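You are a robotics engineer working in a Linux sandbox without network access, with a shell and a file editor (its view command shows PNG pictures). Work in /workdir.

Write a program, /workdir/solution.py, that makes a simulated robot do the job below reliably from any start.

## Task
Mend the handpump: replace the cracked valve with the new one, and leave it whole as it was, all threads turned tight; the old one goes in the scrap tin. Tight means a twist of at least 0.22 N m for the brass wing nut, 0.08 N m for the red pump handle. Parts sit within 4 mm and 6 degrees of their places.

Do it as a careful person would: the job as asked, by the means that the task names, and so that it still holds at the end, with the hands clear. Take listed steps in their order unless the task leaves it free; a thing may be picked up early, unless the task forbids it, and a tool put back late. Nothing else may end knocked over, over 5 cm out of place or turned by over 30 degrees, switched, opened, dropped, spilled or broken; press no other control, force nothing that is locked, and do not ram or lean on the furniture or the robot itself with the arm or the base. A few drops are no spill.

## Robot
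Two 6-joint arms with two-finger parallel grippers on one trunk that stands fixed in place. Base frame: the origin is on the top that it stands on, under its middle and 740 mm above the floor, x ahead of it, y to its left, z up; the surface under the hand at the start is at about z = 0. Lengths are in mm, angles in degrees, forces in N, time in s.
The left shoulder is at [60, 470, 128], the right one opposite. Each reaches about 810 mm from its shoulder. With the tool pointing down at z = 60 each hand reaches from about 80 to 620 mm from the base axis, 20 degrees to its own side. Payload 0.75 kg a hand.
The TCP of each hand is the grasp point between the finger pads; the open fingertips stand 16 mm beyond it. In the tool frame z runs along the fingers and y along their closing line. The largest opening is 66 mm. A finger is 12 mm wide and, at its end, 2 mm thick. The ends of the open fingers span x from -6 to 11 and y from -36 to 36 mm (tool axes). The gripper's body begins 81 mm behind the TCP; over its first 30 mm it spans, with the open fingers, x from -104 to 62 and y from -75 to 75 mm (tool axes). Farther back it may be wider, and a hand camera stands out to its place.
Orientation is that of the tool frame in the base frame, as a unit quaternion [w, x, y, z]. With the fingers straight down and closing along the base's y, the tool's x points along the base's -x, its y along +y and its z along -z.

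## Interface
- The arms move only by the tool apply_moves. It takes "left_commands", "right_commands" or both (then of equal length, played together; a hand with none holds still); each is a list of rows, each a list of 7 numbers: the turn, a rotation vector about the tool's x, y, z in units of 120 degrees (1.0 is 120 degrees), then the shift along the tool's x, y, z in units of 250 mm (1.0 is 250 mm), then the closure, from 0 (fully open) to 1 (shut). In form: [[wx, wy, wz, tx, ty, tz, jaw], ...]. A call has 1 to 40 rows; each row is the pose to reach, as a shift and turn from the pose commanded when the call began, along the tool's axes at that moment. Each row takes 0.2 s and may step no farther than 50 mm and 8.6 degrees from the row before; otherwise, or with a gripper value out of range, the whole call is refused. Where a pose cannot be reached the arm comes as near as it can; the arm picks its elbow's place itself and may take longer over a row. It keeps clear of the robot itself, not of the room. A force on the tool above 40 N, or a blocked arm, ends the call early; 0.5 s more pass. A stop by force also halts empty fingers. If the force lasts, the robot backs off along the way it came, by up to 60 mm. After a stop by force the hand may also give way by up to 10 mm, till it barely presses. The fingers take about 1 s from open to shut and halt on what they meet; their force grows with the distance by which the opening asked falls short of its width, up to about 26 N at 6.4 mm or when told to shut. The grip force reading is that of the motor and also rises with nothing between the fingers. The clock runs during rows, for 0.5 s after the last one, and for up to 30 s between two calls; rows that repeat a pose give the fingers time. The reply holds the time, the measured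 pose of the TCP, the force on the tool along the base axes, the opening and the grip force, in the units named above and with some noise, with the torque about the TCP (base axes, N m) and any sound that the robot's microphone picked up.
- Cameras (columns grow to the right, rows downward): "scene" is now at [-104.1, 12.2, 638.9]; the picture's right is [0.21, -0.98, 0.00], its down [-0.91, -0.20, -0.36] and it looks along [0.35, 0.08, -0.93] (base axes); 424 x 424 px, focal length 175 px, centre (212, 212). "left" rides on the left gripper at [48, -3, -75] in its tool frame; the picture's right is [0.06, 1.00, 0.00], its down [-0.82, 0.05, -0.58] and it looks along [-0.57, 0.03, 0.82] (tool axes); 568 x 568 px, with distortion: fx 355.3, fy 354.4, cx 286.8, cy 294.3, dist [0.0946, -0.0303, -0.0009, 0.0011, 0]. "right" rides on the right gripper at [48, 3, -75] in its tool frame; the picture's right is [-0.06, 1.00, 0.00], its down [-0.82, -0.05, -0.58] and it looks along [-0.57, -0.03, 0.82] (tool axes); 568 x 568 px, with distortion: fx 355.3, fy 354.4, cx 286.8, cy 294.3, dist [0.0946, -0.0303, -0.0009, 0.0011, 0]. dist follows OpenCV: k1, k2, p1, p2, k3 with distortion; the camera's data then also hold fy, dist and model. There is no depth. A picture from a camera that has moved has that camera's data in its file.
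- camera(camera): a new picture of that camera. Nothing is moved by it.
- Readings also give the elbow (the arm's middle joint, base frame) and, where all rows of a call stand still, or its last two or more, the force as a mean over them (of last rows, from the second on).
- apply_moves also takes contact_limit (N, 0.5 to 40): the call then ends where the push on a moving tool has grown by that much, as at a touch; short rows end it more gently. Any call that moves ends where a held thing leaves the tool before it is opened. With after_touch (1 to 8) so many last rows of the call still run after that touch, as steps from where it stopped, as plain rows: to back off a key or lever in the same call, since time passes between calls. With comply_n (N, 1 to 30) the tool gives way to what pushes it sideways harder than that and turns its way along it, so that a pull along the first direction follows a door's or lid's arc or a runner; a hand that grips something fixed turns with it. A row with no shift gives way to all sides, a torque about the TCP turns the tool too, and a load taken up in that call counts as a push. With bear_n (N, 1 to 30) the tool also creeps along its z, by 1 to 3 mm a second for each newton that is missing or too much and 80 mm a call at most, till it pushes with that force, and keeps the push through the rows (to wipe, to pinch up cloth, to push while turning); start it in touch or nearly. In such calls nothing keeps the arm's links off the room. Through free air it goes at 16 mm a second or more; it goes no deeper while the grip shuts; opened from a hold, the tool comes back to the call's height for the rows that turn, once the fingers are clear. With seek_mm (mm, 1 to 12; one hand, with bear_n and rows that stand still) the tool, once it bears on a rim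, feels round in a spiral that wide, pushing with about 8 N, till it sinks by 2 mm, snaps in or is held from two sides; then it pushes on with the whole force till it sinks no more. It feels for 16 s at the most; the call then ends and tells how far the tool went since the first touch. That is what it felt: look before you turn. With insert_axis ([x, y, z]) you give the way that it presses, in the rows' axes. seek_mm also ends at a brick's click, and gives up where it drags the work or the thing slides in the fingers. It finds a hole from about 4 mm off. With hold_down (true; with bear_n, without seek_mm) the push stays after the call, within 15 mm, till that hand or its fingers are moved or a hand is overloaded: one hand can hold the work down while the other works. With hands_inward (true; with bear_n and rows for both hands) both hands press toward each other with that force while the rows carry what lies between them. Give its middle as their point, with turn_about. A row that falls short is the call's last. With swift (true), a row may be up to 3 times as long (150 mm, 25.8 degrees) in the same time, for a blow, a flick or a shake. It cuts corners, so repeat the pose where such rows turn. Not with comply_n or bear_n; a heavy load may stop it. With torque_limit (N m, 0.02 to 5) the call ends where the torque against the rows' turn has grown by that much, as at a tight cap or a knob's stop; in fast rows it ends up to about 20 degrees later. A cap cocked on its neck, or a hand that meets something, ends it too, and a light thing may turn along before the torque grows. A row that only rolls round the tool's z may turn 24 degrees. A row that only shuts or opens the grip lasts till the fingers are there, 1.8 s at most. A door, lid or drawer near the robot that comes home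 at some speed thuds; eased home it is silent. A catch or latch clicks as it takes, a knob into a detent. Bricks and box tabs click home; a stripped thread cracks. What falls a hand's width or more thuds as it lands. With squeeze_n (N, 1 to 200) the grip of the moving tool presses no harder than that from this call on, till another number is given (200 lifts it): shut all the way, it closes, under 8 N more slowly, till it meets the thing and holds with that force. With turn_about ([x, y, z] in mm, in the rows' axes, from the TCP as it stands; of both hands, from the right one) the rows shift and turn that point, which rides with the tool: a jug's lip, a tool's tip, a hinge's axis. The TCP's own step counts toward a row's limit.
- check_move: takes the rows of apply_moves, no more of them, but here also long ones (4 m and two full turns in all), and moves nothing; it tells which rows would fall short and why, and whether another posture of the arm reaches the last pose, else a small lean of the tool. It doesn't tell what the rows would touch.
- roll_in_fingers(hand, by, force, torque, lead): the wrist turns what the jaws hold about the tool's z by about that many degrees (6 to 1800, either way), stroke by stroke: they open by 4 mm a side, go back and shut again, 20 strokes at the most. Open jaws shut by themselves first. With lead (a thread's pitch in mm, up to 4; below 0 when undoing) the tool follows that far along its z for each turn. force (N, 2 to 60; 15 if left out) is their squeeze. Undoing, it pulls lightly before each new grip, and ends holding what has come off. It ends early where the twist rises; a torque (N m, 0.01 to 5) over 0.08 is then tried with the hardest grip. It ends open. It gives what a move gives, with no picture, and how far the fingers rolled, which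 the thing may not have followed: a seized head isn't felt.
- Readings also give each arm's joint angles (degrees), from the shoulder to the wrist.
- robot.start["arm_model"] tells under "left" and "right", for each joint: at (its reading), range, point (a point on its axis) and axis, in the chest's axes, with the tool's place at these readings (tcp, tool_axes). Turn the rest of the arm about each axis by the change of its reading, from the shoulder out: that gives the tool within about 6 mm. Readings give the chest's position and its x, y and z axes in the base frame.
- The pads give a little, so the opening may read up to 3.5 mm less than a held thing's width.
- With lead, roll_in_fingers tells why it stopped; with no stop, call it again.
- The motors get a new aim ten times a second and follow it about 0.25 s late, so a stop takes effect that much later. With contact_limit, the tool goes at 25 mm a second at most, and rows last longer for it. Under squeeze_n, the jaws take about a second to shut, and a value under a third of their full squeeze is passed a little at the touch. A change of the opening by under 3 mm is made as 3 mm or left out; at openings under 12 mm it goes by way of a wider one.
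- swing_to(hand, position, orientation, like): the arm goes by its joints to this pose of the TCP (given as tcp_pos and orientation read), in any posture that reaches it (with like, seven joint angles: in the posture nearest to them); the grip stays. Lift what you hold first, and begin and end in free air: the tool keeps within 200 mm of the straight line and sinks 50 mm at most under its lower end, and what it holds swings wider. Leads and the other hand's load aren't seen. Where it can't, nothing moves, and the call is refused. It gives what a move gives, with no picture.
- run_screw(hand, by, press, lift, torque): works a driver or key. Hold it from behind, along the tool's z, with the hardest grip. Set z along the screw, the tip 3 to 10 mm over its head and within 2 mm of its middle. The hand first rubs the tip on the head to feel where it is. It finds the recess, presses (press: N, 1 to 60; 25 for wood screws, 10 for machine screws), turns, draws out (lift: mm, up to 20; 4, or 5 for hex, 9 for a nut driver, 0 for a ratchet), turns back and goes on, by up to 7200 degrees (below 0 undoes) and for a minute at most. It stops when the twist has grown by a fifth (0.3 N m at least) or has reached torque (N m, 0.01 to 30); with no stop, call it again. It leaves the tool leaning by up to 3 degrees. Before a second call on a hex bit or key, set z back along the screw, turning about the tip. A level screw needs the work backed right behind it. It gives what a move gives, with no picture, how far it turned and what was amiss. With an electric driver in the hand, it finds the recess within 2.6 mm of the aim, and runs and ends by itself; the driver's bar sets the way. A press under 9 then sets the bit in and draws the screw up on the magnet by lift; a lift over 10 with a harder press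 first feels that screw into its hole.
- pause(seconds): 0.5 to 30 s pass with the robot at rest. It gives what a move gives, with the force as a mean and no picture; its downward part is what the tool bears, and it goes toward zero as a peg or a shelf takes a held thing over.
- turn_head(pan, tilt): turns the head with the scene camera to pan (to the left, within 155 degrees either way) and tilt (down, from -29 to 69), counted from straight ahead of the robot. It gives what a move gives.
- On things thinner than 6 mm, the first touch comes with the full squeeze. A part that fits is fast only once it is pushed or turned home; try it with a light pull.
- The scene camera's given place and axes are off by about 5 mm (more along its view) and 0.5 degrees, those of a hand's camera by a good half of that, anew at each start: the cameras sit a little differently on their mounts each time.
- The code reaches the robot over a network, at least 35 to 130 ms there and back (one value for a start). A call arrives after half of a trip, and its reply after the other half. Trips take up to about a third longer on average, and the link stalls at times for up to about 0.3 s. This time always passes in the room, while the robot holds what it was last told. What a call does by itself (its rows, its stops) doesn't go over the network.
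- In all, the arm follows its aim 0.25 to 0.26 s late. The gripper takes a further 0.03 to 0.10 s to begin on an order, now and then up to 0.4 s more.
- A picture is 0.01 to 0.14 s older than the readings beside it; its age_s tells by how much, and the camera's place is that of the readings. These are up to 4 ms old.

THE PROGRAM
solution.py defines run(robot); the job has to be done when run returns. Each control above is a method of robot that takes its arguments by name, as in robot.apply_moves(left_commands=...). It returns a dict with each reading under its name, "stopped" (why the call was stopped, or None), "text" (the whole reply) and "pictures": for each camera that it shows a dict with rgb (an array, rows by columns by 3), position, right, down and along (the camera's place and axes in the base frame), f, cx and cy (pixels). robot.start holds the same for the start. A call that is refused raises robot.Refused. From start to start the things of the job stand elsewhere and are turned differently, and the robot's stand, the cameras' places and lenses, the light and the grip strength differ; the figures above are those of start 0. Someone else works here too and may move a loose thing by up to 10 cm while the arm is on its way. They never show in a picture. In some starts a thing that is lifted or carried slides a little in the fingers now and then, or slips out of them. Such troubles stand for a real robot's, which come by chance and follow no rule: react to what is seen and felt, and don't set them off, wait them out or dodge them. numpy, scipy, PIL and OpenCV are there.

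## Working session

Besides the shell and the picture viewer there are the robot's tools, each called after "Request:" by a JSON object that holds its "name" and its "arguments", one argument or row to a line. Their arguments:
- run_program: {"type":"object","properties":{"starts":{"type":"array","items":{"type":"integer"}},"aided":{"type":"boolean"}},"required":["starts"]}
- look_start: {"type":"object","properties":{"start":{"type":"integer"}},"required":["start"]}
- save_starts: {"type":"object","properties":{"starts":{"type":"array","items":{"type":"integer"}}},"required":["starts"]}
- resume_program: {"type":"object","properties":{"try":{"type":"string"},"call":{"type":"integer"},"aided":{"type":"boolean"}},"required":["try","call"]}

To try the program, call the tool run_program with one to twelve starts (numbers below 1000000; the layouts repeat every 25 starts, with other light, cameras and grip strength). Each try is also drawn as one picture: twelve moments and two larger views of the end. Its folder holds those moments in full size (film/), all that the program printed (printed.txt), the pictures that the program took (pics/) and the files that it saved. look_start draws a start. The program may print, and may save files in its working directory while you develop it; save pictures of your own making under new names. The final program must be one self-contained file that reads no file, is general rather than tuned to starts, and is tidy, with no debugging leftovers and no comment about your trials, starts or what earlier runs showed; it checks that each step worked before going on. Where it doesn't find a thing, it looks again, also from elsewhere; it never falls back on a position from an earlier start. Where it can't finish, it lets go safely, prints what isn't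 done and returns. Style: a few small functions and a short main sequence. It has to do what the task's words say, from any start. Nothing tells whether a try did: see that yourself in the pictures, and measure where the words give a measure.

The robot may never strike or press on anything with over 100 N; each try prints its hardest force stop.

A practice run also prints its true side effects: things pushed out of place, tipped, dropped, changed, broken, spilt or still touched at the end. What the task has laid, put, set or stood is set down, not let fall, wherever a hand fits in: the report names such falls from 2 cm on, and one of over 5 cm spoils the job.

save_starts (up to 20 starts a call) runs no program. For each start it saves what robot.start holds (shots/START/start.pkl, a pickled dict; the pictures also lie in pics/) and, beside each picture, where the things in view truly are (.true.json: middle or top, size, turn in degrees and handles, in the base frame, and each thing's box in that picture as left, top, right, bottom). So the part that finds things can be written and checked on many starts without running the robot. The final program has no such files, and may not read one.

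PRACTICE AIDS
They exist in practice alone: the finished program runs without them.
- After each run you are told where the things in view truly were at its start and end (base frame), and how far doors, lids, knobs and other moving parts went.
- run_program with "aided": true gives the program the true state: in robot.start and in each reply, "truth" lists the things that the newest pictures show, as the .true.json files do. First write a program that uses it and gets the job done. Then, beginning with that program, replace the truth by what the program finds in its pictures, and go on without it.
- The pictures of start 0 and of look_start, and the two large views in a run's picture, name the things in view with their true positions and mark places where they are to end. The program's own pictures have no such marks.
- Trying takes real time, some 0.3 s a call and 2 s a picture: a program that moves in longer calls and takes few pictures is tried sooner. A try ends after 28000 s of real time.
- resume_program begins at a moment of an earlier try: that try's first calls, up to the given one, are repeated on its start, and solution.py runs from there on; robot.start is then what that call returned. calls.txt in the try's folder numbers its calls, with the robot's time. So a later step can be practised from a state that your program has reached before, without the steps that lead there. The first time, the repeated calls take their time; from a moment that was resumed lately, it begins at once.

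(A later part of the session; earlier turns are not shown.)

```bash
cd /workdir && cat src/h_nuts.py src/i_job.py src/z_dev.py
```

```text
# ---------------------------------------------------------------- the wing nuts

SIDES = {"left": (2, 95), "right": (-80, 7)}  # between which each hand can turn the nut on its side
TIGHT = .48  # N m as read, which includes the wrist's own friction


def back(T, by):
    return T @ pose(p=-Z * by)


def stand_off(arm, nut):
    """A pose in the middle of the hand's range from which it sees the nut and is clear of the handle."""
    return back(tool(nut.pose[:3, 3] + Z * 22, np.mean(SIDES[arm.name]), 48), 22)


def see_nut(arm, nut):
    seen = see(arm, nut, doubt=(.5, .5, 15, 1, 1, 3))
    nut.pose[:2, 3] = nut.seat[:2, 3]
    return seen


def grip_nut(arm, nut, way):
    """Grip a nut on its stud so that it can be turned as far as may be (way 1 undoes it); gives that angle."""
    first, last = SIDES[arm.name][::way]
    for _ in range(6):
        expected = yaw(nut.pose)
        side = first + way * max((way * (expected - first) + 12) % 90 - 12, 0)
        arm.move(back(arm.here(), 10), back(nut_hold(nut.pose, side)[0], 10), deg=8)
        if see_nut(arm, nut) and abs(wrap(yaw(nut.pose) - expected)) < 6:
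            hold, width, _ = nut_hold(nut.pose, side)
            if close_on(arm, nut, hold, width, back(hold, 10)):
                return last - side
    raise Trouble(f"the {nut.name} could not be gripped")


def turn_nut(arm, angle, step, press=0, **options):
    start, stud = arm.here(), arm.load.seat[:3, 3]
    angles = np.linspace(0, angle, int(abs(angle) / step) + 2)[1:]
    return arm.follow([shift(turn(start, a, stud), Z * (PITCH * a / 360 - press)) for a in angles], **options)


def comes_off(arm):
    """Pull lightly on the gripped nut."""
    start = arm.here()
    for up in (8, 16):
        arm.move(shift(start, Z * up), mm=4)
        note("pull", up, arm.here()[2, 3] - start[2, 3], S(arm), tru("nut", start[:3, 3]))  # dev
        if arm.here()[2, 3] - start[2, 3] < (up - 5) / 2:
            arm.move(shift(start, -Z), mm=4)
            return False
    return True


def on_stud(arm, nut):
    """Go and see whether a nut that should be on its stud is there; if not, find it."""
    if arm.load or not nut.over_seat():
        return False
    arm.grip(nut.opening)
    arm.travel(back(stand_off(arm, nut), 20))
    if see_nut(arm, nut):
        return True
    find(arm, nut)
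    return False


def unscrew(arm, nut):
    """Undo a nut; the hand ends holding it."""
    for _ in range(50):
        turn_nut(arm, grip_nut(arm, nut, 1), 8)
        note("turned", S(arm))  # dev
        if nut.pose[2, 3] > STUD_TOP - 4 and comes_off(arm):
            return arm.move(back(turn(arm.here(), -45, nut.seat[:3, 3]), 20), mm=8)
        let_go(arm)
    raise Trouble(f"the {nut.name} does not come off")


def start_nut(arm, bench, nut):
    """Set a nut on its stud and turn it till the thread holds it."""
    first, last = SIDES[arm.name]
    take(arm, bench, nut)
    goal = shift(facing(arm, [nut.seat[:2, 3]], [last - 3])[0], Z * (STUD_TOP + 3))
    bring(arm, shift(turn(goal, -45, goal[:3, 3]), Z * 10 + 15 * heading(np.mean(SIDES[arm.name]))))
    arm.move(shift(goal, Z * 5) @ inv(arm.held), mm=8)
    for _ in range(5):
        line_up(arm, goal, arm)
        stands = lower(arm, 8)
        note("on stud", P(stands), tru("nut", stands[:3, 3]))  # dev
        if stands[2, 3] < STUD_TOP - 1:
            turn_nut(arm, first - last + 3, 4, press=4)
            if not comes_off(arm):
                return let_go(arm)
        arm.move(shift(arm.here(), Z * 5), shift(goal, Z * 5) @ inv(arm.held), mm=8)
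    raise Trouble(f"the {nut.name} does not take the thread")


def comes_tight(arm, angle):
    """Turn the gripped nut down by angle, and from where it resists in small steps; tells whether it is tight."""
    end = yaw(arm.here()) + angle
    if turn_nut(arm, angle, 4, torque_limit=.15):
        start = arm.here()
        for more in np.arange(0, wrap(end - yaw(start)) - 6, -2):
            arm.follow([turn(start, more, arm.load.seat[:3, 3])])
            note("  tighten", more, yaw(arm.here()) - yaw(start), S(arm), tru("nut", start[:3, 3]))  # dev
            if arm.get("torque")[2] > TIGHT:
                arm.move(arm.here())
                return True
    note("turned", S(arm))  # dev
    return False


def tighten(arm, nut):
    for _ in range(50):
        tight = comes_tight(arm, grip_nut(arm, nut, -1))
        let_go(arm)
        if tight:
            arm.move(back(arm.here(), 10), stand_off(arm, nut))
            if see_nut(arm, nut) and nut.pose[2, 3] < PLATE_TOP + 1.5:
                return
    raise Trouble(f"the {nut.name} does not come tight")


# ---------------------------------------------------------------- the job

# Where things are put aside, and the sides that the wrist may lean toward there.
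NUT_PLACES = {"left": ([(-150, 170), (-130, 150), (-130, 130), (-110, 110), (-90, 190), (-70, 230), (-70, 150)], range(-20, 61, 10)),
              "right": ([(300, -250), (320, -150), (330, -470)], (-70, -90))}
PISTON_PLACES = [(270, -380), (330, -320)], (-65,)
BARREL_PLACES = [(45, -150), (60, -170), (100, -160)], (0, 10, 20, 40)
BETWEEN_HANDS = [(195, -158), (215, -130)], (135, 145)
NEAR_LEFT_HAND = [(-10, 165), (10, 150), (-10, 200), (20, 210)], (70, 85, 100)


def remove_nut(arm, bench):
    nut = bench.nuts[arm.name]
    if on_stud(arm, nut):
        unscrew(arm, nut)
    put_aside(arm, bench, nut, *NUT_PLACES[arm.name])


def fit_nut(arm, bench):
    nut = bench.nuts[arm.name]
    if not on_stud(arm, nut):
        start_nut(arm, bench, nut)
    tighten(arm, nut)


def scrap(arm, bench):
    """Set the cracked valve down in the tin."""
    valve, tin = bench.old, bench.tin
    valve.holds = knob_holds(42)
    take(arm, bench, valve)
    for _ in range(4):
        expected = tin.pose[:3, 3]
        place = best_place(arm, bench, [(*expected[:2], 4)], range(-90, 41, 10))
        bring(arm, shift(place, Z * 70))
        if not see(arm, tin, [(arm.here() @ arm.held, VALVE)]):
            find(arm, tin)
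        elif np.linalg.norm(tin.pose[:3, 3] - expected) < 15:
            return set_down(arm, place)
    raise Trouble("the scrap tin does not stay in its place")


def fit_valve(arm, bench):
    take(arm, bench, bench.new)
    if tilt(arm.held) < 145:  # too slanted a hold for the seat
        put_aside(arm, bench, bench.new, *NEAR_LEFT_HAND)
        take(arm, bench, bench.new)
    seat = facing(arm, [VALVE_SEAT[:3, 3]], [0])[0]
    bring(arm, shift(seat, Z * 25))
    insert(arm, seat, COLLAR_TOP, arm)
    leave_seated(arm, arm)


def fit_barrel(arm, bench, eye):
    take(arm, bench, bench.barrel)
    bring(arm, shift(BARREL_SEAT, Z * 20))
    eye.travel(eye.view(Z * 45, -60, 25, 230))
    insert(arm, BARREL_SEAT, COLLAR_TOP, eye)
    leave_seated(arm, eye)
    rest(eye)


def fit_piston(arm, bench, eye):
    """Lower the piston into the barrel. The plate rides on its head till it lies on the barrel, over the studs."""
    take(arm, bench, bench.piston)
    hover = facing(arm, [Z * (STUD_TOP + 12)], [-65])[0]
    bring(arm, hover)
    eye.travel(eye.view(Z * 165, 70, 15, 250))
    piston, held = arm.load, arm.held
    arm.load, arm.held = bench.plate, held @ upright(Z * HEAD, -yaw(hover))
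    try:
        insert(arm, PLATE_SEAT, STUD_TOP + 3, eye)
    finally:
        arm.load, arm.held = piston, held
    for _ in range(2):
        lower(arm, (arm.here() @ held)[2, 3] - PISTON_SEAT[2, 3])
    leave_seated(arm, eye)
    rest(eye)


def square_handle(arm, bench):
    """The handle swivels freely: fingers that shut on it turn it back over the studs."""
    piston, (hold, width, _) = bench.piston, handle_hold(90)
    arm.rise()
    arm.grip(piston.opening)
    for _ in range(4):
        arm.travel(shift(PISTON_SEAT @ hold, Z * 30))
        if see(arm, piston) and abs(wrap(yaw(piston.pose), 180)) < 2.5:
            return
        piston.pose = PISTON_SEAT
        if close_on(arm, piston, PISTON_SEAT @ hold, width, shift(PISTON_SEAT @ hold, Z * 15)):
            let_go(arm)
    raise Trouble("the handle does not stay straight")


def plan(left, right, bench):
    """The steps of the job: what each is called, its arm, its function and that function's other arguments."""
    for arm in (left, right):
        yield f"take off the {arm.name} wing nut", arm, remove_nut, ()
    yield "turn the handle straight", left, square_handle, ()
    yield "lift out the piston and the plate", right, put_aside, (bench.piston, *PISTON_PLACES)
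    yield "lift off the barrel", left, put_aside, (bench.barrel, *BARREL_PLACES)
    yield "take out the cracked valve", left, put_aside, (bench.old, *BETWEEN_HANDS)
    yield "put the cracked valve in the tin", right, scrap, ()
    yield "fit the new valve", left, fit_valve, ()
    yield "fit the barrel", left, fit_barrel, (right,)
    yield "fit the piston and the plate", right, fit_piston, (left,)
    yield "turn the handle straight", left, square_handle, ()
    for arm in (left, right):
        yield f"screw the {arm.name} wing nut on tight", arm, fit_nut, ()
    yield "leave the handle straight", left, square_handle, ()


def persist(arm, bench, step, arguments):
    """Do a step; after a trouble, take it up again from how things stand."""
    for tries_left in range(3, -1, -1):
        try:
            return step(arm, bench, *arguments)
        except Trouble as trouble:
            note("TROUBLE", trouble, S(arm))  # dev
            if isinstance(trouble, Slipped):
                part = arm.load
                let_go(arm)
                part.pose[2, 3] = min(part.pose[2, 3], part.seat[2, 3] + 7 * ("nut" in part.name)) if part.over_seat() else 0
            elif arm.load and "nut" in arm.load.name and (arm.here() @ arm.held)[2, 3] < STUD_TOP - 1 < (arm.here() @ arm.held)[2, 3] + 15:
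                let_go(arm)
            if not tries_left:
                raise


def run(robot):
    left, right = Arm(robot, "left"), Arm(robot, "right")
    bench = survey(left, right)
    steps = list(plan(left, right, bench))
    for i, (name, arm, step, arguments) in enumerate(steps):
        checkpoint(str(i), left, right, bench)  # dev
        persist(arm, bench, step, arguments)
        if i + 1 == len(steps) or steps[i + 1][1] is not arm:
            rest(arm)
# ---------------------------------------------------------------- dev harness
import pickle,time,traceback
np.set_printoptions(precision=2,suppress=True,linewidth=200)
LOG=[None];NOW={'t':0,'n':0,'truth':[],'pic':0}
def note(*a):
    if LOG[0] is None: LOG[0]=open('log.txt','w')
    print('%6.1f c%d'%(NOW['t'],NOW['n']),*[('%.2f'%x if isinstance(x,float) else x) for x in a],file=LOG[0],flush=True)
def tru(name,near=None):
    name=name.split()[-1];c=[t for t in NOW['truth'] if name in t['name']]
    if not c: return None
    pos=lambda t:np.array(t.get('centre') or t['top'])-[130,80,0]
    t=min(c,key=lambda t:np.linalg.norm(pos(t)[:2]-np.array(near)[:2])) if near is not None else c[0]
    return 'TRUE[%s %s yaw %s tilt %s z %s]'%(name,pos(t).astype(int).tolist(),t.get('yaw'),t.get('tilt'),t.get('foot_top_z'))
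def P(T): return '(%s yaw %.1f tilt %.1f)'%(T[:3,3].round(1),yaw(T),tilt(T))
def H(T):
    z=-T[:3,2];return 'p%s side %.0f lean %.0f'%(T[:3,3].round(1),np.degrees(np.arctan2(z[1],z[0])),np.degrees(np.arccos(z[2])))
def S(A):
    T=A.here();z=-T[:3,2]
    return 'p%s side %.0f lean %.0f F%s M%s w%s/%s'%(T[:3,3].round(1),np.degrees(np.arctan2(z[1],z[0])),np.degrees(np.arccos(z[2])),A.get('force'),A.get('torque'),A.get('grip_width'),A.get('gripper_force'))
class Proxy:
    def __init__(s,robot): s.r=robot;s.start=robot.start;s.Refused=robot.Refused
    def __getattr__(s,name):
        def call(**k):
            r=getattr(s.r,name)(**k);NOW['n']+=1;NOW['t']=r.get('t',NOW['t']);NOW['truth']=r.get('truth') or NOW['truth']
            for key in r:
                if 'sound' in key or 'heard' in key: note('SOUND',key,r[key])
            if name=='camera': NOW['data']=r['pictures'][k['camera']]
            return r
        return call
_picture=Arm.picture
def picture(s):
    p=_picture(s);NOW['pic']+=1
    d=dict(data=NOW['data'],place=p.place,tool=s.here(),width=s.get('grip_width'),gains=s.gains,truth=NOW['truth'],q=s.joints(),name=s.name)
    pickle.dump(d,open('p%03d.pkl'%NOW['pic'],'wb'));note('PIC',NOW['pic'],s.name);return p
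Arm.picture=picture
_follow=Arm.follow;PATHS=[]
def follow(s,path,*a,**k):
    r=_follow(s,path,*a,**k);PATHS.append((s.name,NOW['n'],s.get('grip_width'),np.array(path),s.here(),s.joints(),s.get('force'),s.solve(s.command,s.joints()),s.way.copy(),s.weight(s.joints()),r));return r
Arm.follow=follow
def _module():
    import sys,types
    if __name__!='prog':
        m=types.ModuleType('prog');m.__dict__.update(globals());sys.modules['prog']=m
        for c in(Arm,Part,Bench,Solid,Picture): c.__module__='prog'
Arm.__getstate__=lambda a:{k:v for k,v in a.__dict__.items() if k!='robot'}
Picture.__getstate__=lambda a:{**a.__dict__,'smooth':None,'masks':{'wood':a.masks['wood']}}
def checkpoint(tag,*state):
    note('CHECKPOINT',tag);_module()
    try: pickle.dump(PATHS,open("paths.pk","wb"));pickle.dump(state,open('ck_%s.pk'%tag,'wb'))
    except Exception: note(traceback.format_exc())
def restore(robot,run,start,tag):
    _module();out=pickle.load(open('/workdir/runs/%03d_start%d/ck_%s.pk'%(run,start,tag),'rb'))
    left,right,old=out;bench=Bench(inv(left.origin()));bench.pictures=old.pictures
    for p,q in zip(bench.parts,old.parts):
        p.pose=q.pose
        for a in(left,right):
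            a.robot=robot;a.__dict__.pop('reply',None)
            if a.load is q: a.load=p
    Arm.reply=robot.start if robot else pickle.load(open('/workdir/shots/0/start.pkl','rb'))
    return left,right,bench
_run=run
def run(robot):
    t0=time.time()
    try: _run(Proxy(robot))
    except Exception: note(traceback.format_exc());print(traceback.format_exc().strip().split('\n')[-1][:150])
    pickle.dump(PATHS,open('paths.pk','wb'));note('END real',time.time()-t0);print('t',NOW['t'])
```

Request:
{"name": "run_program", "arguments": {
  "starts": [0,3,5,9,10,13,21,2],
  "aided": true
}}

```text
start 0: the program ran to its end; ended at 1503 s after 1232 calls; force stops 0; side effects: none; picture: runs/030_start0/film.png
truly, at the start (base frame, mm): new valve middle [65.0, 251.0, 11.0], turned -73.0 degrees; pump barrel middle [105.0, 80.0, 85.0], turned -90.0 degrees; pump head plate middle [130.0, 80.0, 141.0], turned -90.0 degrees; brass wing nut middle [130.0, 140.0, 158.0], turned -90.0 degrees; brass wing nut middle [130.0, 20.0, 158.0], turned -90.0 degrees; red pump handle middle [130.0, 80.0, 215.0], turned -90.0 degrees; cis scrap top [20.0, -144.0, 4.0], turned -77.0 degrees; leaflet middle [411.0, 381.0, 133.0], turned -81.0 degrees; press ring middle [280.0, -160.0, 18.0], turned -98.0 degrees
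truly, at the end (base frame, mm): pump barrel middle [105.0, 81.0, 85.0], turned -90.0 degrees; pump piston middle [130.0, 82.0, 130.0], turned -67.0 degrees; pump head plate middle [131.0, 81.0, 141.0], turned -90.0 degrees; brass wing nut middle [3.0, 228.0, 12.0], turned -79.0 degrees; brass wing nut middle [431.0, -169.0, 12.0], turned 177.0 degrees; red pump handle middle [130.0, 82.0, 215.0], turned -67.0 degrees; cracked valve middle [15.0, -136.0, 15.0], turned 151.0 degrees; cis scrap top [20.0, -144.0, 4.0], turned -77.0 degrees; scrap tin middle [20.0, -144.0, 15.0], turned -77.0 degrees; leaflet middle [411.0, 381.0, 133.0], turned -81.0 degrees; press ring middle [280.0, -160.0, 18.0], turned -98.0 degrees
<run_path>.Trouble: the piston is not in its seat
t 1503.2

start 3: the program ran to its end; ended at 548 s after 402 calls; force stops 0; side effects: none; picture: runs/030_start3/film.png
truly, at the start (base frame, mm): new valve middle [39.0, 303.0, 11.0], turned 21.0 degrees; pump barrel middle [105.0, 80.0, 85.0], turned -90.0 degrees; pump piston middle [130.0, 80.0, 130.0], turned -90.0 degrees; pump head plate middle [130.0, 80.0, 141.0], turned -90.0 degrees; brass wing nut middle [130.0, 140.0, 158.0], turned -90.0 degrees; brass wing nut middle [130.0, 20.0, 158.0], turned -90.0 degrees; red pump handle middle [130.0, 80.0, 215.0], turned -90.0 degrees; cis scrap top [113.0, -212.0, 4.0], turned -92.0 degrees; leaflet middle [433.0, 263.0, 133.0], turned -91.0 degrees; press ring middle [280.0, -160.0, 18.0], turned -98.0 degrees; scrap tin middle [113.0, -212.0, 15.0], turned -92.0 degrees
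truly, at the end (base frame, mm): new valve middle [39.0, 303.0, 11.0], turned 21.0 degrees; pump barrel middle [105.0, 80.0, 85.0], turned -90.0 degrees; pump piston middle [129.0, 80.0, 131.0], turned -122.0 degrees; pump head plate middle [129.0, 81.0, 141.0], turned -90.0 degrees; brass wing nut middle [0.0, 204.0, 12.0], turned -147.0 degrees; brass wing nut middle [130.0, 20.0, 161.0], turned 7.0 degrees; red pump handle middle [129.0, 81.0, 215.0], turned -122.0 degrees; cis scrap top [113.0, -212.0, 4.0], turned -92.0 degrees; scrap tin middle [113.0, -212.0, 15.0], turned -92.0 degrees; press ring middle [280.0, -160.0, 18.0], turned -98.0 degrees; leaflet middle [433.0, 263.0, 133.0], turned -91.0 degrees
<run_path>.Trouble: the right hand has no way there
t 548.2

start 5: the program ran to its end; ended at 466 s after 323 calls; force stops 0; side effects: none; picture: runs/030_start5/film.png
truly, at the start (base frame, mm): new valve middle [7.0, 229.0, 11.0], turned -55.0 degrees; pump barrel middle [105.0, 80.0, 85.0], turned -90.0 degrees; pump piston middle [130.0, 80.0, 130.0], turned -90.0 degrees; pump head plate middle [130.0, 80.0, 141.0], turned -90.0 degrees; brass wing nut middle [130.0, 140.0, 158.0], turned -90.0 degrees; brass wing nut middle [130.0, 20.0, 158.0], turned -90.0 degrees; red pump handle middle [130.0, 80.0, 215.0], turned -90.0 degrees; cis scrap top [49.0, -147.0, 4.0], turned -77.0 degrees; leaflet middle [302.0, 281.0, 133.0], turned -92.0 degrees; press ring middle [280.0, -160.0, 18.0], turned -98.0 degrees
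truly, at the end (base frame, mm): new valve middle [7.0, 229.0, 11.0], turned -55.0 degrees; pump barrel middle [105.0, 80.0, 85.0], turned -90.0 degrees; pump piston middle [130.0, 80.0, 130.0], turned -90.0 degrees; pump head plate middle [130.0, 80.0, 141.0], turned -90.0 degrees; brass wing nut middle [58.0, 348.0, 9.0], turned 28.0 degrees; brass wing nut middle [130.0, 20.0, 158.0], turned -90.0 degrees; red pump handle middle [130.0, 80.0, 215.0], turned -90.0 degrees; cis scrap top [49.0, -147.0, 4.0], turned -77.0 degrees; leaflet middle [302.0, 281.0, 133.0], turned -92.0 degrees; press ring middle [280.0, -160.0, 18.0], turned -98.0 degrees; scrap tin middle [49.0, -147.0, 15.0], turned -77.0 degrees
<run_path>.Trouble: the left wing nut was not found
t 465.5

start 9: the program ran to its end; ended at 976 s after 712 calls; force stops 0; side effects: none; picture: runs/030_start9/film.png
truly, at the start (base frame, mm): new valve middle [16.0, 310.0, 11.0], turned -88.0 degrees; pump barrel middle [105.0, 80.0, 85.0], turned -90.0 degrees; pump piston middle [130.0, 80.0, 130.0], turned -90.0 degrees; pump head plate middle [130.0, 80.0, 141.0], turned -90.0 degrees; brass wing nut middle [130.0, 20.0, 158.0], turned -90.0 degrees; red pump handle middle [130.0, 80.0, 215.0], turned -90.0 degrees; cis scrap top [29.0, -156.0, 4.0], turned -88.0 degrees; leaflet middle [436.0, 411.0, 133.0], turned -80.0 degrees; press ring middle [280.0, -160.0, 18.0], turned -98.0 degrees
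truly, at the end (base frame, mm): new valve middle [-57.0, 350.0, 11.0], turned -79.0 degrees; pump barrel middle [154.0, -55.0, 50.0], turned -124.0 degrees; pump piston middle [403.0, -298.0, 80.0], turned -65.0 degrees; pump head plate middle [404.0, -297.0, 30.0], turned -90.0 degrees; brass wing nut middle [61.0, 231.0, 12.0], turned -140.0 degrees; brass wing nut middle [433.0, -167.0, 12.0], turned 179.0 degrees; red pump handle middle [403.0, -298.0, 164.0], turned -65.0 degrees; cracked valve middle [27.0, -156.0, 15.0], turned 160.0 degrees; cis scrap top [29.0, -156.0, 4.0], turned -88.0 degrees; leaflet middle [436.0, 411.0, 133.0], turned -80.0 degrees; press ring middle [280.0, -160.0, 18.0], turned -98.0 degrees
<run_path>.Trouble: the left hand has no way there
t 976.1

start 10: the program ran to its end; ended at 1066 s after 780 calls; force stops 0; side effects: none; picture: runs/030_start10/film.png
truly, at the start (base frame, mm): new valve middle [102.0, 193.0, 11.0], turned 76.0 degrees; pump barrel middle [105.0, 80.0, 85.0], turned -90.0 degrees; pump head plate middle [130.0, 80.0, 141.0], turned -90.0 degrees; brass wing nut middle [130.0, 20.0, 158.0], turned -90.0 degrees; red pump handle middle [130.0, 80.0, 215.0], turned -90.0 degrees; cis scrap top [45.0, -156.0, 4.0], turned -98.0 degrees; leaflet middle [337.0, 254.0, 133.0], turned -104.0 degrees; press ring middle [280.0, -160.0, 18.0], turned -98.0 degrees
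truly, at the end (base frame, mm): new valve middle [130.0, 79.0, 41.0], turned 17.0 degrees; pump barrel middle [204.0, -134.0, 50.0], turned -120.0 degrees; pump piston middle [399.0, -297.0, 80.0], turned -66.0 degrees; pump head plate middle [398.0, -296.0, 30.0], turned -90.0 degrees; brass wing nut middle [-21.0, 249.0, 12.0], turned -169.0 degrees; brass wing nut middle [431.0, -170.0, 12.0], turned 171.0 degrees; red pump handle middle [399.0, -297.0, 164.0], turned -66.0 degrees; cracked valve middle [44.0, -158.0, 15.0], turned 140.0 degrees; cis scrap top [45.0, -156.0, 4.0], turned -98.0 degrees; leaflet middle [337.0, 254.0, 133.0], turned -104.0 degrees; press ring middle [280.0, -160.0, 18.0], turned -98.0 degrees
<run_path>.Trouble: the left hand has no way there
t 1065.9

start 13: the program ran to its end; ended at 1246 s after 967 calls; force stops 0; side effects: none; picture: runs/030_start13/film.png
truly, at the start (base frame, mm): new valve middle [35.0, 109.0, 11.0], turned 136.0 degrees; pump barrel middle [105.0, 80.0, 85.0], turned -90.0 degrees; pump piston middle [130.0, 80.0, 130.0], turned -90.0 degrees; pump head plate middle [130.0, 80.0, 141.0], turned -90.0 degrees; brass wing nut middle [130.0, 140.0, 158.0], turned -90.0 degrees; brass wing nut middle [130.0, 20.0, 158.0], turned -90.0 degrees; red pump handle middle [130.0, 80.0, 215.0], turned -90.0 degrees; cis scrap top [35.0, -218.0, 4.0], turned -80.0 degrees; leaflet middle [378.0, 382.0, 133.0], turned -79.0 degrees; press ring middle [280.0, -160.0, 18.0], turned -98.0 degrees
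truly, at the end (base frame, mm): pump barrel middle [105.0, 78.0, 85.0], turned -88.0 degrees; pump piston middle [130.0, 80.0, 130.0], turned -64.0 degrees; pump head plate middle [131.0, 81.0, 141.0], turned -90.0 degrees; brass wing nut middle [-1.0, 204.0, 12.0], turned -145.0 degrees; brass wing nut middle [431.0, -170.0, 12.0], turned -178.0 degrees; red pump handle middle [130.0, 80.0, 215.0], turned -64.0 degrees; cracked valve middle [36.0, -217.0, 15.0], turned 164.0 degrees; cis scrap top [35.0, -218.0, 4.0], turned -80.0 degrees; leaflet middle [378.0, 382.0, 133.0], turned -79.0 degrees; press ring middle [280.0, -160.0, 18.0], turned -98.0 degrees; scrap tin middle [35.0, -218.0, 15.0], turned -80.0 degrees
<run_path>.Trouble: the piston was not found
t 1245.5

start 21: the program ran to its end; ended at 1257 s after 1020 calls; force stops 0; side effects: none; picture: runs/030_start21/film.png
truly, at the start (base frame, mm): pump barrel middle [105.0, 80.0, 85.0], turned -90.0 degrees; pump head plate middle [130.0, 80.0, 141.0], turned -90.0 degrees; leaflet middle [351.0, 331.0, 133.0], turned -93.0 degrees; scrap tin middle [139.0, -256.0, 15.0], turned -113.0 degrees; press ring middle [280.0, -160.0, 18.0], turned -98.0 degrees
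truly, at the end (base frame, mm): pump barrel middle [106.0, 79.0, 85.0], turned -89.0 degrees; pump piston middle [132.0, 80.0, 130.0], turned -65.0 degrees; pump head plate middle [131.0, 81.0, 141.0], turned -90.0 degrees; brass wing nut middle [-21.0, 249.0, 12.0], turned -150.0 degrees; brass wing nut middle [432.0, -166.0, 12.0], turned 176.0 degrees; red pump handle middle [132.0, 80.0, 215.0], turned -65.0 degrees; cracked valve middle [133.0, -260.0, 15.0], turned 139.0 degrees; cis scrap top [139.0, -256.0, 4.0], turned -113.0 degrees; leaflet middle [351.0, 331.0, 133.0], turned -93.0 degrees; press ring middle [280.0, -160.0, 18.0], turned -98.0 degrees; scrap tin middle [139.0, -256.0, 15.0], turned -113.0 degrees
<run_path>.Trouble: the piston was not found
t 1257.3

start 2: the program ran to its end; ended at 2139 s after 1669 calls; force stops 0; side effects: none; picture: runs/030_start2/film.png
truly, at the start (base frame, mm): new valve middle [0.0, 225.0, 11.0], turned -49.0 degrees; pump barrel middle [105.0, 80.0, 85.0], turned -90.0 degrees; pump head plate middle [130.0, 80.0, 141.0], turned -90.0 degrees; red pump handle middle [130.0, 80.0, 215.0], turned -90.0 degrees; cis scrap top [96.0, -277.0, 4.0], turned -72.0 degrees; leaflet middle [341.0, 326.0, 133.0], turned -103.0 degrees; scrap tin middle [96.0, -277.0, 15.0], turned -72.0 degrees; press ring middle [280.0, -160.0, 18.0], turned -98.0 degrees
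truly, at the end (base frame, mm): pump barrel middle [106.0, 78.0, 85.0], turned -88.0 degrees; pump piston middle [130.0, 81.0, 131.0], turned -98.0 degrees; pump head plate middle [131.0, 81.0, 142.0], turned -90.0 degrees; brass wing nut middle [130.0, 140.0, 156.0], turned -2.0 degrees; brass wing nut middle [130.0, 20.0, 164.0], turned 132.0 degrees; red pump handle middle [132.0, 82.0, 215.0], turned -98.0 degrees; cracked valve middle [96.0, -288.0, 15.0], turned 174.0 degrees; cis scrap top [96.0, -277.0, 4.0], turned -72.0 degrees; press ring middle [280.0, -160.0, 18.0], turned -98.0 degrees; leaflet middle [341.0, 326.0, 133.0], turned -103.0 degrees; scrap tin middle [96.0, -277.0, 15.0], turned -72.0 degrees
<run_path>.Trouble: the right hand has no way there
t 2138.9
```

```bash
cd /workdir && cat lg && for s in 0 3 5 9 10 13 21 2; do echo "=== $s"; grep -E "TROUBLE|CHECKPOINT|STOP|SOUND|END" runs/030_start$s/log.txt | grep -v "torque against" | cut -c1-170 | awk '{printf "%s | ", ($3=="CHECKPOINT") ? $1" ck"$4 : "\n   "$0}' ; echo; done
```

```text
#!/bin/bash
# lg run start pattern [cut] [from-checkpoint] [to-checkpoint]
awk -v a="CHECKPOINT $5\$" -v b="CHECKPOINT $6\$" -v all="$5" 'all==""||$0~a{f=1} $0~b{exit} f' runs/$(printf %03d $1)_start$2/log.txt | grep -E "$3|Error" | grep -v '^ *raise\|^  File' | sed -E 's/TRUE\[/T[/; s/ +/ /g; s/\[ /[/g; s/ tilt / t/g; s/^ //; s/; the commanded pose is now the measured one//; s/ wing nut/ nut/; s/stopped in row//; s/\(the readings are from after th[a-z]*//; s/ M\[[^]]*\]( w[0-9.]+\/0\.[0-9])/\1/' | cut -c1-${4:-190}
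=== 0
78.4 ck0 | 436.9 ck1 | 867.8 ck2 | 886.6 ck3 | 925.9 ck4 | 955.1 ck5 | 1001.9 ck6 | 1046.0 ck7 | 1081.3 ck8 | 1174.5 ck9 | 
   1251.4 c943 TROUBLE the piston is not in its seat p[ -2.4   2.4 225. ] side -64 lean 57 F[0.1, 0.8, 1.3] M[-0.04, 0.02, -0.01] w59.8/0.0 | 
   1346.2 c1052 TROUBLE the piston is not in its seat p[  0.7  -0.3 224. ] side -64 lean 57 F[-0.4, 0.4, -0.2] M[-0.02, 0.01, 0.03] w59.8/0.0 | 
   1428.5 c1147 TROUBLE the piston is not in its seat p[ -0.3  -1.3 224.8] side -66 lean 57 F[0.2, 1.4, 0.9] M[0.02, -0.04, -0.01] w59.5/0.0 | 
   1503.2 c1232 TROUBLE the piston is not in its seat p[  0.8   0.9 224.1] side -67 lean 57 F[1.2, 0.4, 0.7] M[-0.03, 0.02, 0.09] w59.8/0.1 | 
   1503.2 c1232 END real 2696.70 | 
=== 3
72.2 ck0 | 371.9 ck1 | 
    484.1 c353 STOP stopped in row 3 (right hand): the held thing left the tool; the commanded pose is now the measured one p[  0.7 -62.5 171.1] side -59 lean 48 F[-0.9, 0.8 | 
    484.1 c353 TROUBLE the right wing nut slipped from the right hand p[  0.7 -62.5 171.1] side -59 lean 48 F[-0.9, 0.8, 0.6] M[-0.02, -0.09, -0.03] w15.9/32.7 | 
    532.3 c389 STOP stopped in row 11 (right hand): the held thing left the tool; the commanded pose is now the measured one p[ -6.9 -61.  175.7] side 8 lean 49 F[3.1, 2.2,  | 
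    532.3 c389 TROUBLE the right wing nut slipped from the right hand p[ -6.9 -61.  175.7] side 8 lean 49 F[3.1, 2.2, 5.2] M[-0.14, -0.16, 0.02] w2.8/33.1 | 
    548.2 c402 TROUBLE the right hand has no way there p[  30.8 -406.9  260.3] side 23 lean 1 F[0.9, -0.4, -0.7] M[0.02, 0.01, 0.0] w51.5/0.0 | 
    548.2 c402 TROUBLE the right hand has no way there p[  30.8 -406.9  260.3] side 23 lean 1 F[0.9, -0.4, -0.7] M[0.02, 0.01, 0.0] w51.5/0.0 | 
    548.2 c402 END real 1005.65 | 
=== 5
75.8 ck0 | 
    375.8 c253 SOUND heard thud | 
    375.8 c253 STOP stopped in row 12 (left hand): the held thing left the tool; the commanded pose is now the measured one p[-63.8 223.  262.3] side -18 lean 48 F[1.4, -1.6 | 
    375.8 c253 TROUBLE the left wing nut slipped from the left hand p[-63.8 223.  262.3] side -18 lean 48 F[1.4, -1.6, 1.5] M[-0.05, 0.0, 0.04] w0.0/18.9 | 
    403.9 c276 TROUBLE the left wing nut was not found p[ 58.1  10.  243.5] side 72 lean 0 F[1.0, -3.7, 2.0] M[0.0, -0.01, -0.01] w51.5/0.0 | 
    435.8 c301 TROUBLE the left wing nut was not found p[ 58.7  10.9 245.6] side -141 lean 0 F[1.5, -4.0, 1.0] M[0.04, 0.05, 0.0] w51.5/0.0 | 
    465.5 c323 TROUBLE the left wing nut was not found p[ 58.1   9.8 246.7] side 85 lean 1 F[0.7, -2.8, -0.1] M[0.04, 0.02, 0.03] w51.5/0.0 | 
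    465.5 c323 END real 865.47 | 
=== 9
75.0 ck0 | 385.2 ck1 | 790.8 ck2 | 808.0 ck3 | 845.4 ck4 | 874.2 ck5 | 916.4 ck6 | 962.0 ck7 | 
    976.1 c712 TROUBLE the left hand has no way there p[ 46.2 230.3 257.6] side -179 lean 5 F[1.3, -0.7, 1.4] M[0.0, 0.02, -0.05] w39.7/0.0 | 
    976.1 c712 TROUBLE the left hand has no way there p[ 46.2 230.3 257.6] side -179 lean 5 F[1.3, -0.7, 1.4] M[0.0, 0.02, -0.05] w39.7/0.0 | 
    976.1 c712 TROUBLE the left hand has no way there p[ 46.2 230.3 257.6] side -179 lean 5 F[1.3, -0.7, 1.4] M[0.0, 0.02, -0.05] w39.7/0.0 | 
    976.1 c712 TROUBLE the left hand has no way there p[ 46.2 230.3 257.6] side -179 lean 5 F[1.3, -0.7, 1.4] M[0.0, 0.02, -0.05] w39.7/0.0 | 
    976.1 c712 END real 1590.68 | 
=== 10
78.6 ck0 | 420.2 ck1 | 817.6 ck2 | 833.4 ck3 | 871.7 ck4 | 902.3 ck5 | 946.7 ck6 | 991.5 ck7 | 1047.9 ck8 | 
   1065.9 c780 TROUBLE the left hand has no way there p[148.   68.4 286.3] side -110 lean 18 F[-1.1, 2.2, -2.0] M[-0.04, 0.0, 0.02] w65.6/0.0 | 
   1065.9 c780 TROUBLE the left hand has no way there p[148.   68.4 286.3] side -110 lean 18 F[-1.1, 2.2, -2.0] M[-0.04, 0.0, 0.02] w65.6/0.0 | 
   1065.9 c780 TROUBLE the left hand has no way there p[148.   68.4 286.3] side -110 lean 18 F[-1.1, 2.2, -2.0] M[-0.04, 0.0, 0.02] w65.6/0.0 | 
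   1065.9 c780 TROUBLE the left hand has no way there p[148.   68.4 286.3] side -110 lean 18 F[-1.1, 2.2, -2.0] M[-0.04, 0.0, 0.02] w65.6/0.0 | 
   1065.9 c780 END real 1734.87 | 
=== 13
78.0 ck0 | 
    320.9 c224 STOP stopped in row 1 (left hand): the held thing left the tool; the commanded pose is now the measured one p[  0.5  64.7 173.5] side 95 lean 48 F[0.3, 0.5, 0 | 
    320.9 c224 TROUBLE the left wing nut slipped from the left hand p[  0.5  64.7 173.5] side 95 lean 48 F[0.3, 0.5, 0.8] M[0.0, -0.03, 0.01] w15.8/30.0 | 408.2 ck1 | 820.7 ck2 | 838.8 ck3 | 876.7 ck4 | 908.0 ck5 | 950.0 ck6 | 993.2 ck7 | 1061.1 ck8 | 1120.0 ck9 | 
   1188.4 c917 TROUBLE the piston is not in its seat p[  1.8   0.1 274.8] side -64 lean 57 F[-0.6, -1.3, -2.0] M[0.06, -0.01, -0.02] w60.0/0.1 | 
   1205.3 c933 TROUBLE the piston was not found p[ 212.5 -425.5  290.5] side 73 lean 13 F[-2.5, -0.7, -2.3] M[0.02, -0.01, 0.03] w60.0/0.1 | 
   1225.6 c950 TROUBLE the piston was not found p[ 212.4 -425.5  291.7] side 71 lean 13 F[-1.9, -0.4, -1.5] M[0.03, 0.01, 0.02] w60.0/0.0 | 
   1245.5 c967 TROUBLE the piston was not found p[ 212.5 -425.9  291. ] side 72 lean 13 F[-1.4, -1.1, -1.5] M[0.0, -0.01, 0.02] w60.0/0.0 | 
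   1245.5 c967 END real 2232.68 | 
=== 21

     27.6 c23 STOP left hand out of reach, approached as far as the arm can p[  3.6 176.9 262.1] side -116 lean 6 F[0.4, -0.9, 1.8] M[-0.02, -0.06, -0.02] w66.1/0.0  | 75.0 ck0 | 394.9 ck1 | 806.1 ck2 | 822.7 ck3 | 861.5 ck4 | 889.8 ck5 | 933.5 ck6 | 976.4 ck7 | 1018.7 ck8 | 1110.3 ck9 | 
   1199.3 c968 TROUBLE the piston is not in its seat p[  1.8   0.9 256.1] side -66 lean 57 F[-1.4, -0.4, -0.9] M[-0.01, 0.02, 0.01] w59.8/0.1 | 
   1216.7 c985 TROUBLE the piston was not found p[ 211.  -423.2  288.8] side 72 lean 13 F[-1.2, -0.5, -1.5] M[-0.02, 0.01, 0.01] w59.8/0.1 | 
   1237.5 c1003 TROUBLE the piston was not found p[ 212.5 -423.4  290.5] side 72 lean 13 F[0.4, 1.0, 1.3] M[0.02, 0.0, 0.05] w59.8/0.1 | 
   1257.3 c1020 TROUBLE the piston was not found p[ 209.  -423.1  289.5] side 73 lean 13 F[-2.1, -0.9, -1.9] M[0.01, -0.03, 0.01] w59.8/0.0 | 
   1257.3 c1020 END real 2165.40 | 
=== 2
73.5 ck0 | 385.6 ck1 | 763.9 ck2 | 781.1 ck3 | 820.4 ck4 | 848.5 ck5 | 893.1 ck6 | 935.1 ck7 | 1016.5 ck8 | 1122.3 ck9 | 
   1193.8 c991 TROUBLE the piston is not in its seat p[  1.3   0.1 223.8] side -66 lean 57 F[1.1, 1.5, -0.2] M[0.03, -0.02, 0.05] w59.8/0.2 | 1271.2 ck10 | 1283.9 ck11 | 
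   1753.8 c1366 STOP stopped in row 3 (left hand): the torque grew by the amount asked; the commanded pose is now the measured one p[ -0.2  63.6 168.8] side 86 lean 48 F[0.2 | 
   1759.9 c1374 TROUBLE the left wing nut slipped from the left hand p[ -0.6  61.6 169. ] side 72 lean 48 F[-10.0, 3.1, -2.4] M[-0.17, 0.48, -0.51] w30.4/8.3 | 
   1787.8 c1396 STOP stopped in row 3 (left hand): the torque grew by the amount asked; the commanded pose is now the measured one p[ -0.3  63.7 168.8] side 89 lean 48 F[0.1 | 
   1798.0 c1408 TROUBLE the left wing nut slipped from the left hand p[ -0.2  62.  168.1] side 66 lean 48 F[-0.3, 0.3, -3.1] M[-0.05, -0.03, -0.16] w32.8/28.3 | 
   1812.6 c1423 STOP stopped in row 3 (left hand): the torque grew by the amount asked; the commanded pose is now the measured one p[ -0.4  63.7 166.6] side 89 lean 48 F[0.2 | 1832.7 ck12 | 
   1918.4 c1501 STOP stopped in row 16 (right hand): the torque grew by the amount asked; the commanded pose is now the measured on p[  2.6 -63.9 173.5] side -50 lean 48 F[- | 
   2127.8 c1659 STOP stopped in row 9 (right hand): the held thing left the tool; the commanded pose is now the measured one p[ -2.  -59.4 175.6] side -26 lean 49 F[0.1, 0.6 | 
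   2127.8 c1659 TROUBLE the right wing nut slipped from the right hand p[ -2.  -59.4 175.6] side -26 lean 49 F[0.1, 0.6, 1.8] M[-0.03, 0.01, -0.13] w15.6/33.5 | 
   2138.9 c1669 TROUBLE the right hand has no way there p[ 184.3 -261.4  278. ] side 120 lean 15 F[-0.3, -1.5, -1.6] M[0.04, 0.0, 0.08] w51.6/0.1 | 
   2138.9 c1669 TROUBLE the right hand has no way there p[ 184.3 -261.4  278. ] side 120 lean 15 F[-0.3, -1.5, -1.6] M[0.04, 0.0, 0.08] w51.6/0.1 | 
   2138.9 c1669 TROUBLE the right hand has no way there p[ 184.3 -261.4  278. ] side 120 lean 15 F[-0.3, -1.5, -1.6] M[0.04, 0.0, 0.08] w51.6/0.1 | 
   2138.9 c1669 END real 3868.40 | 
```

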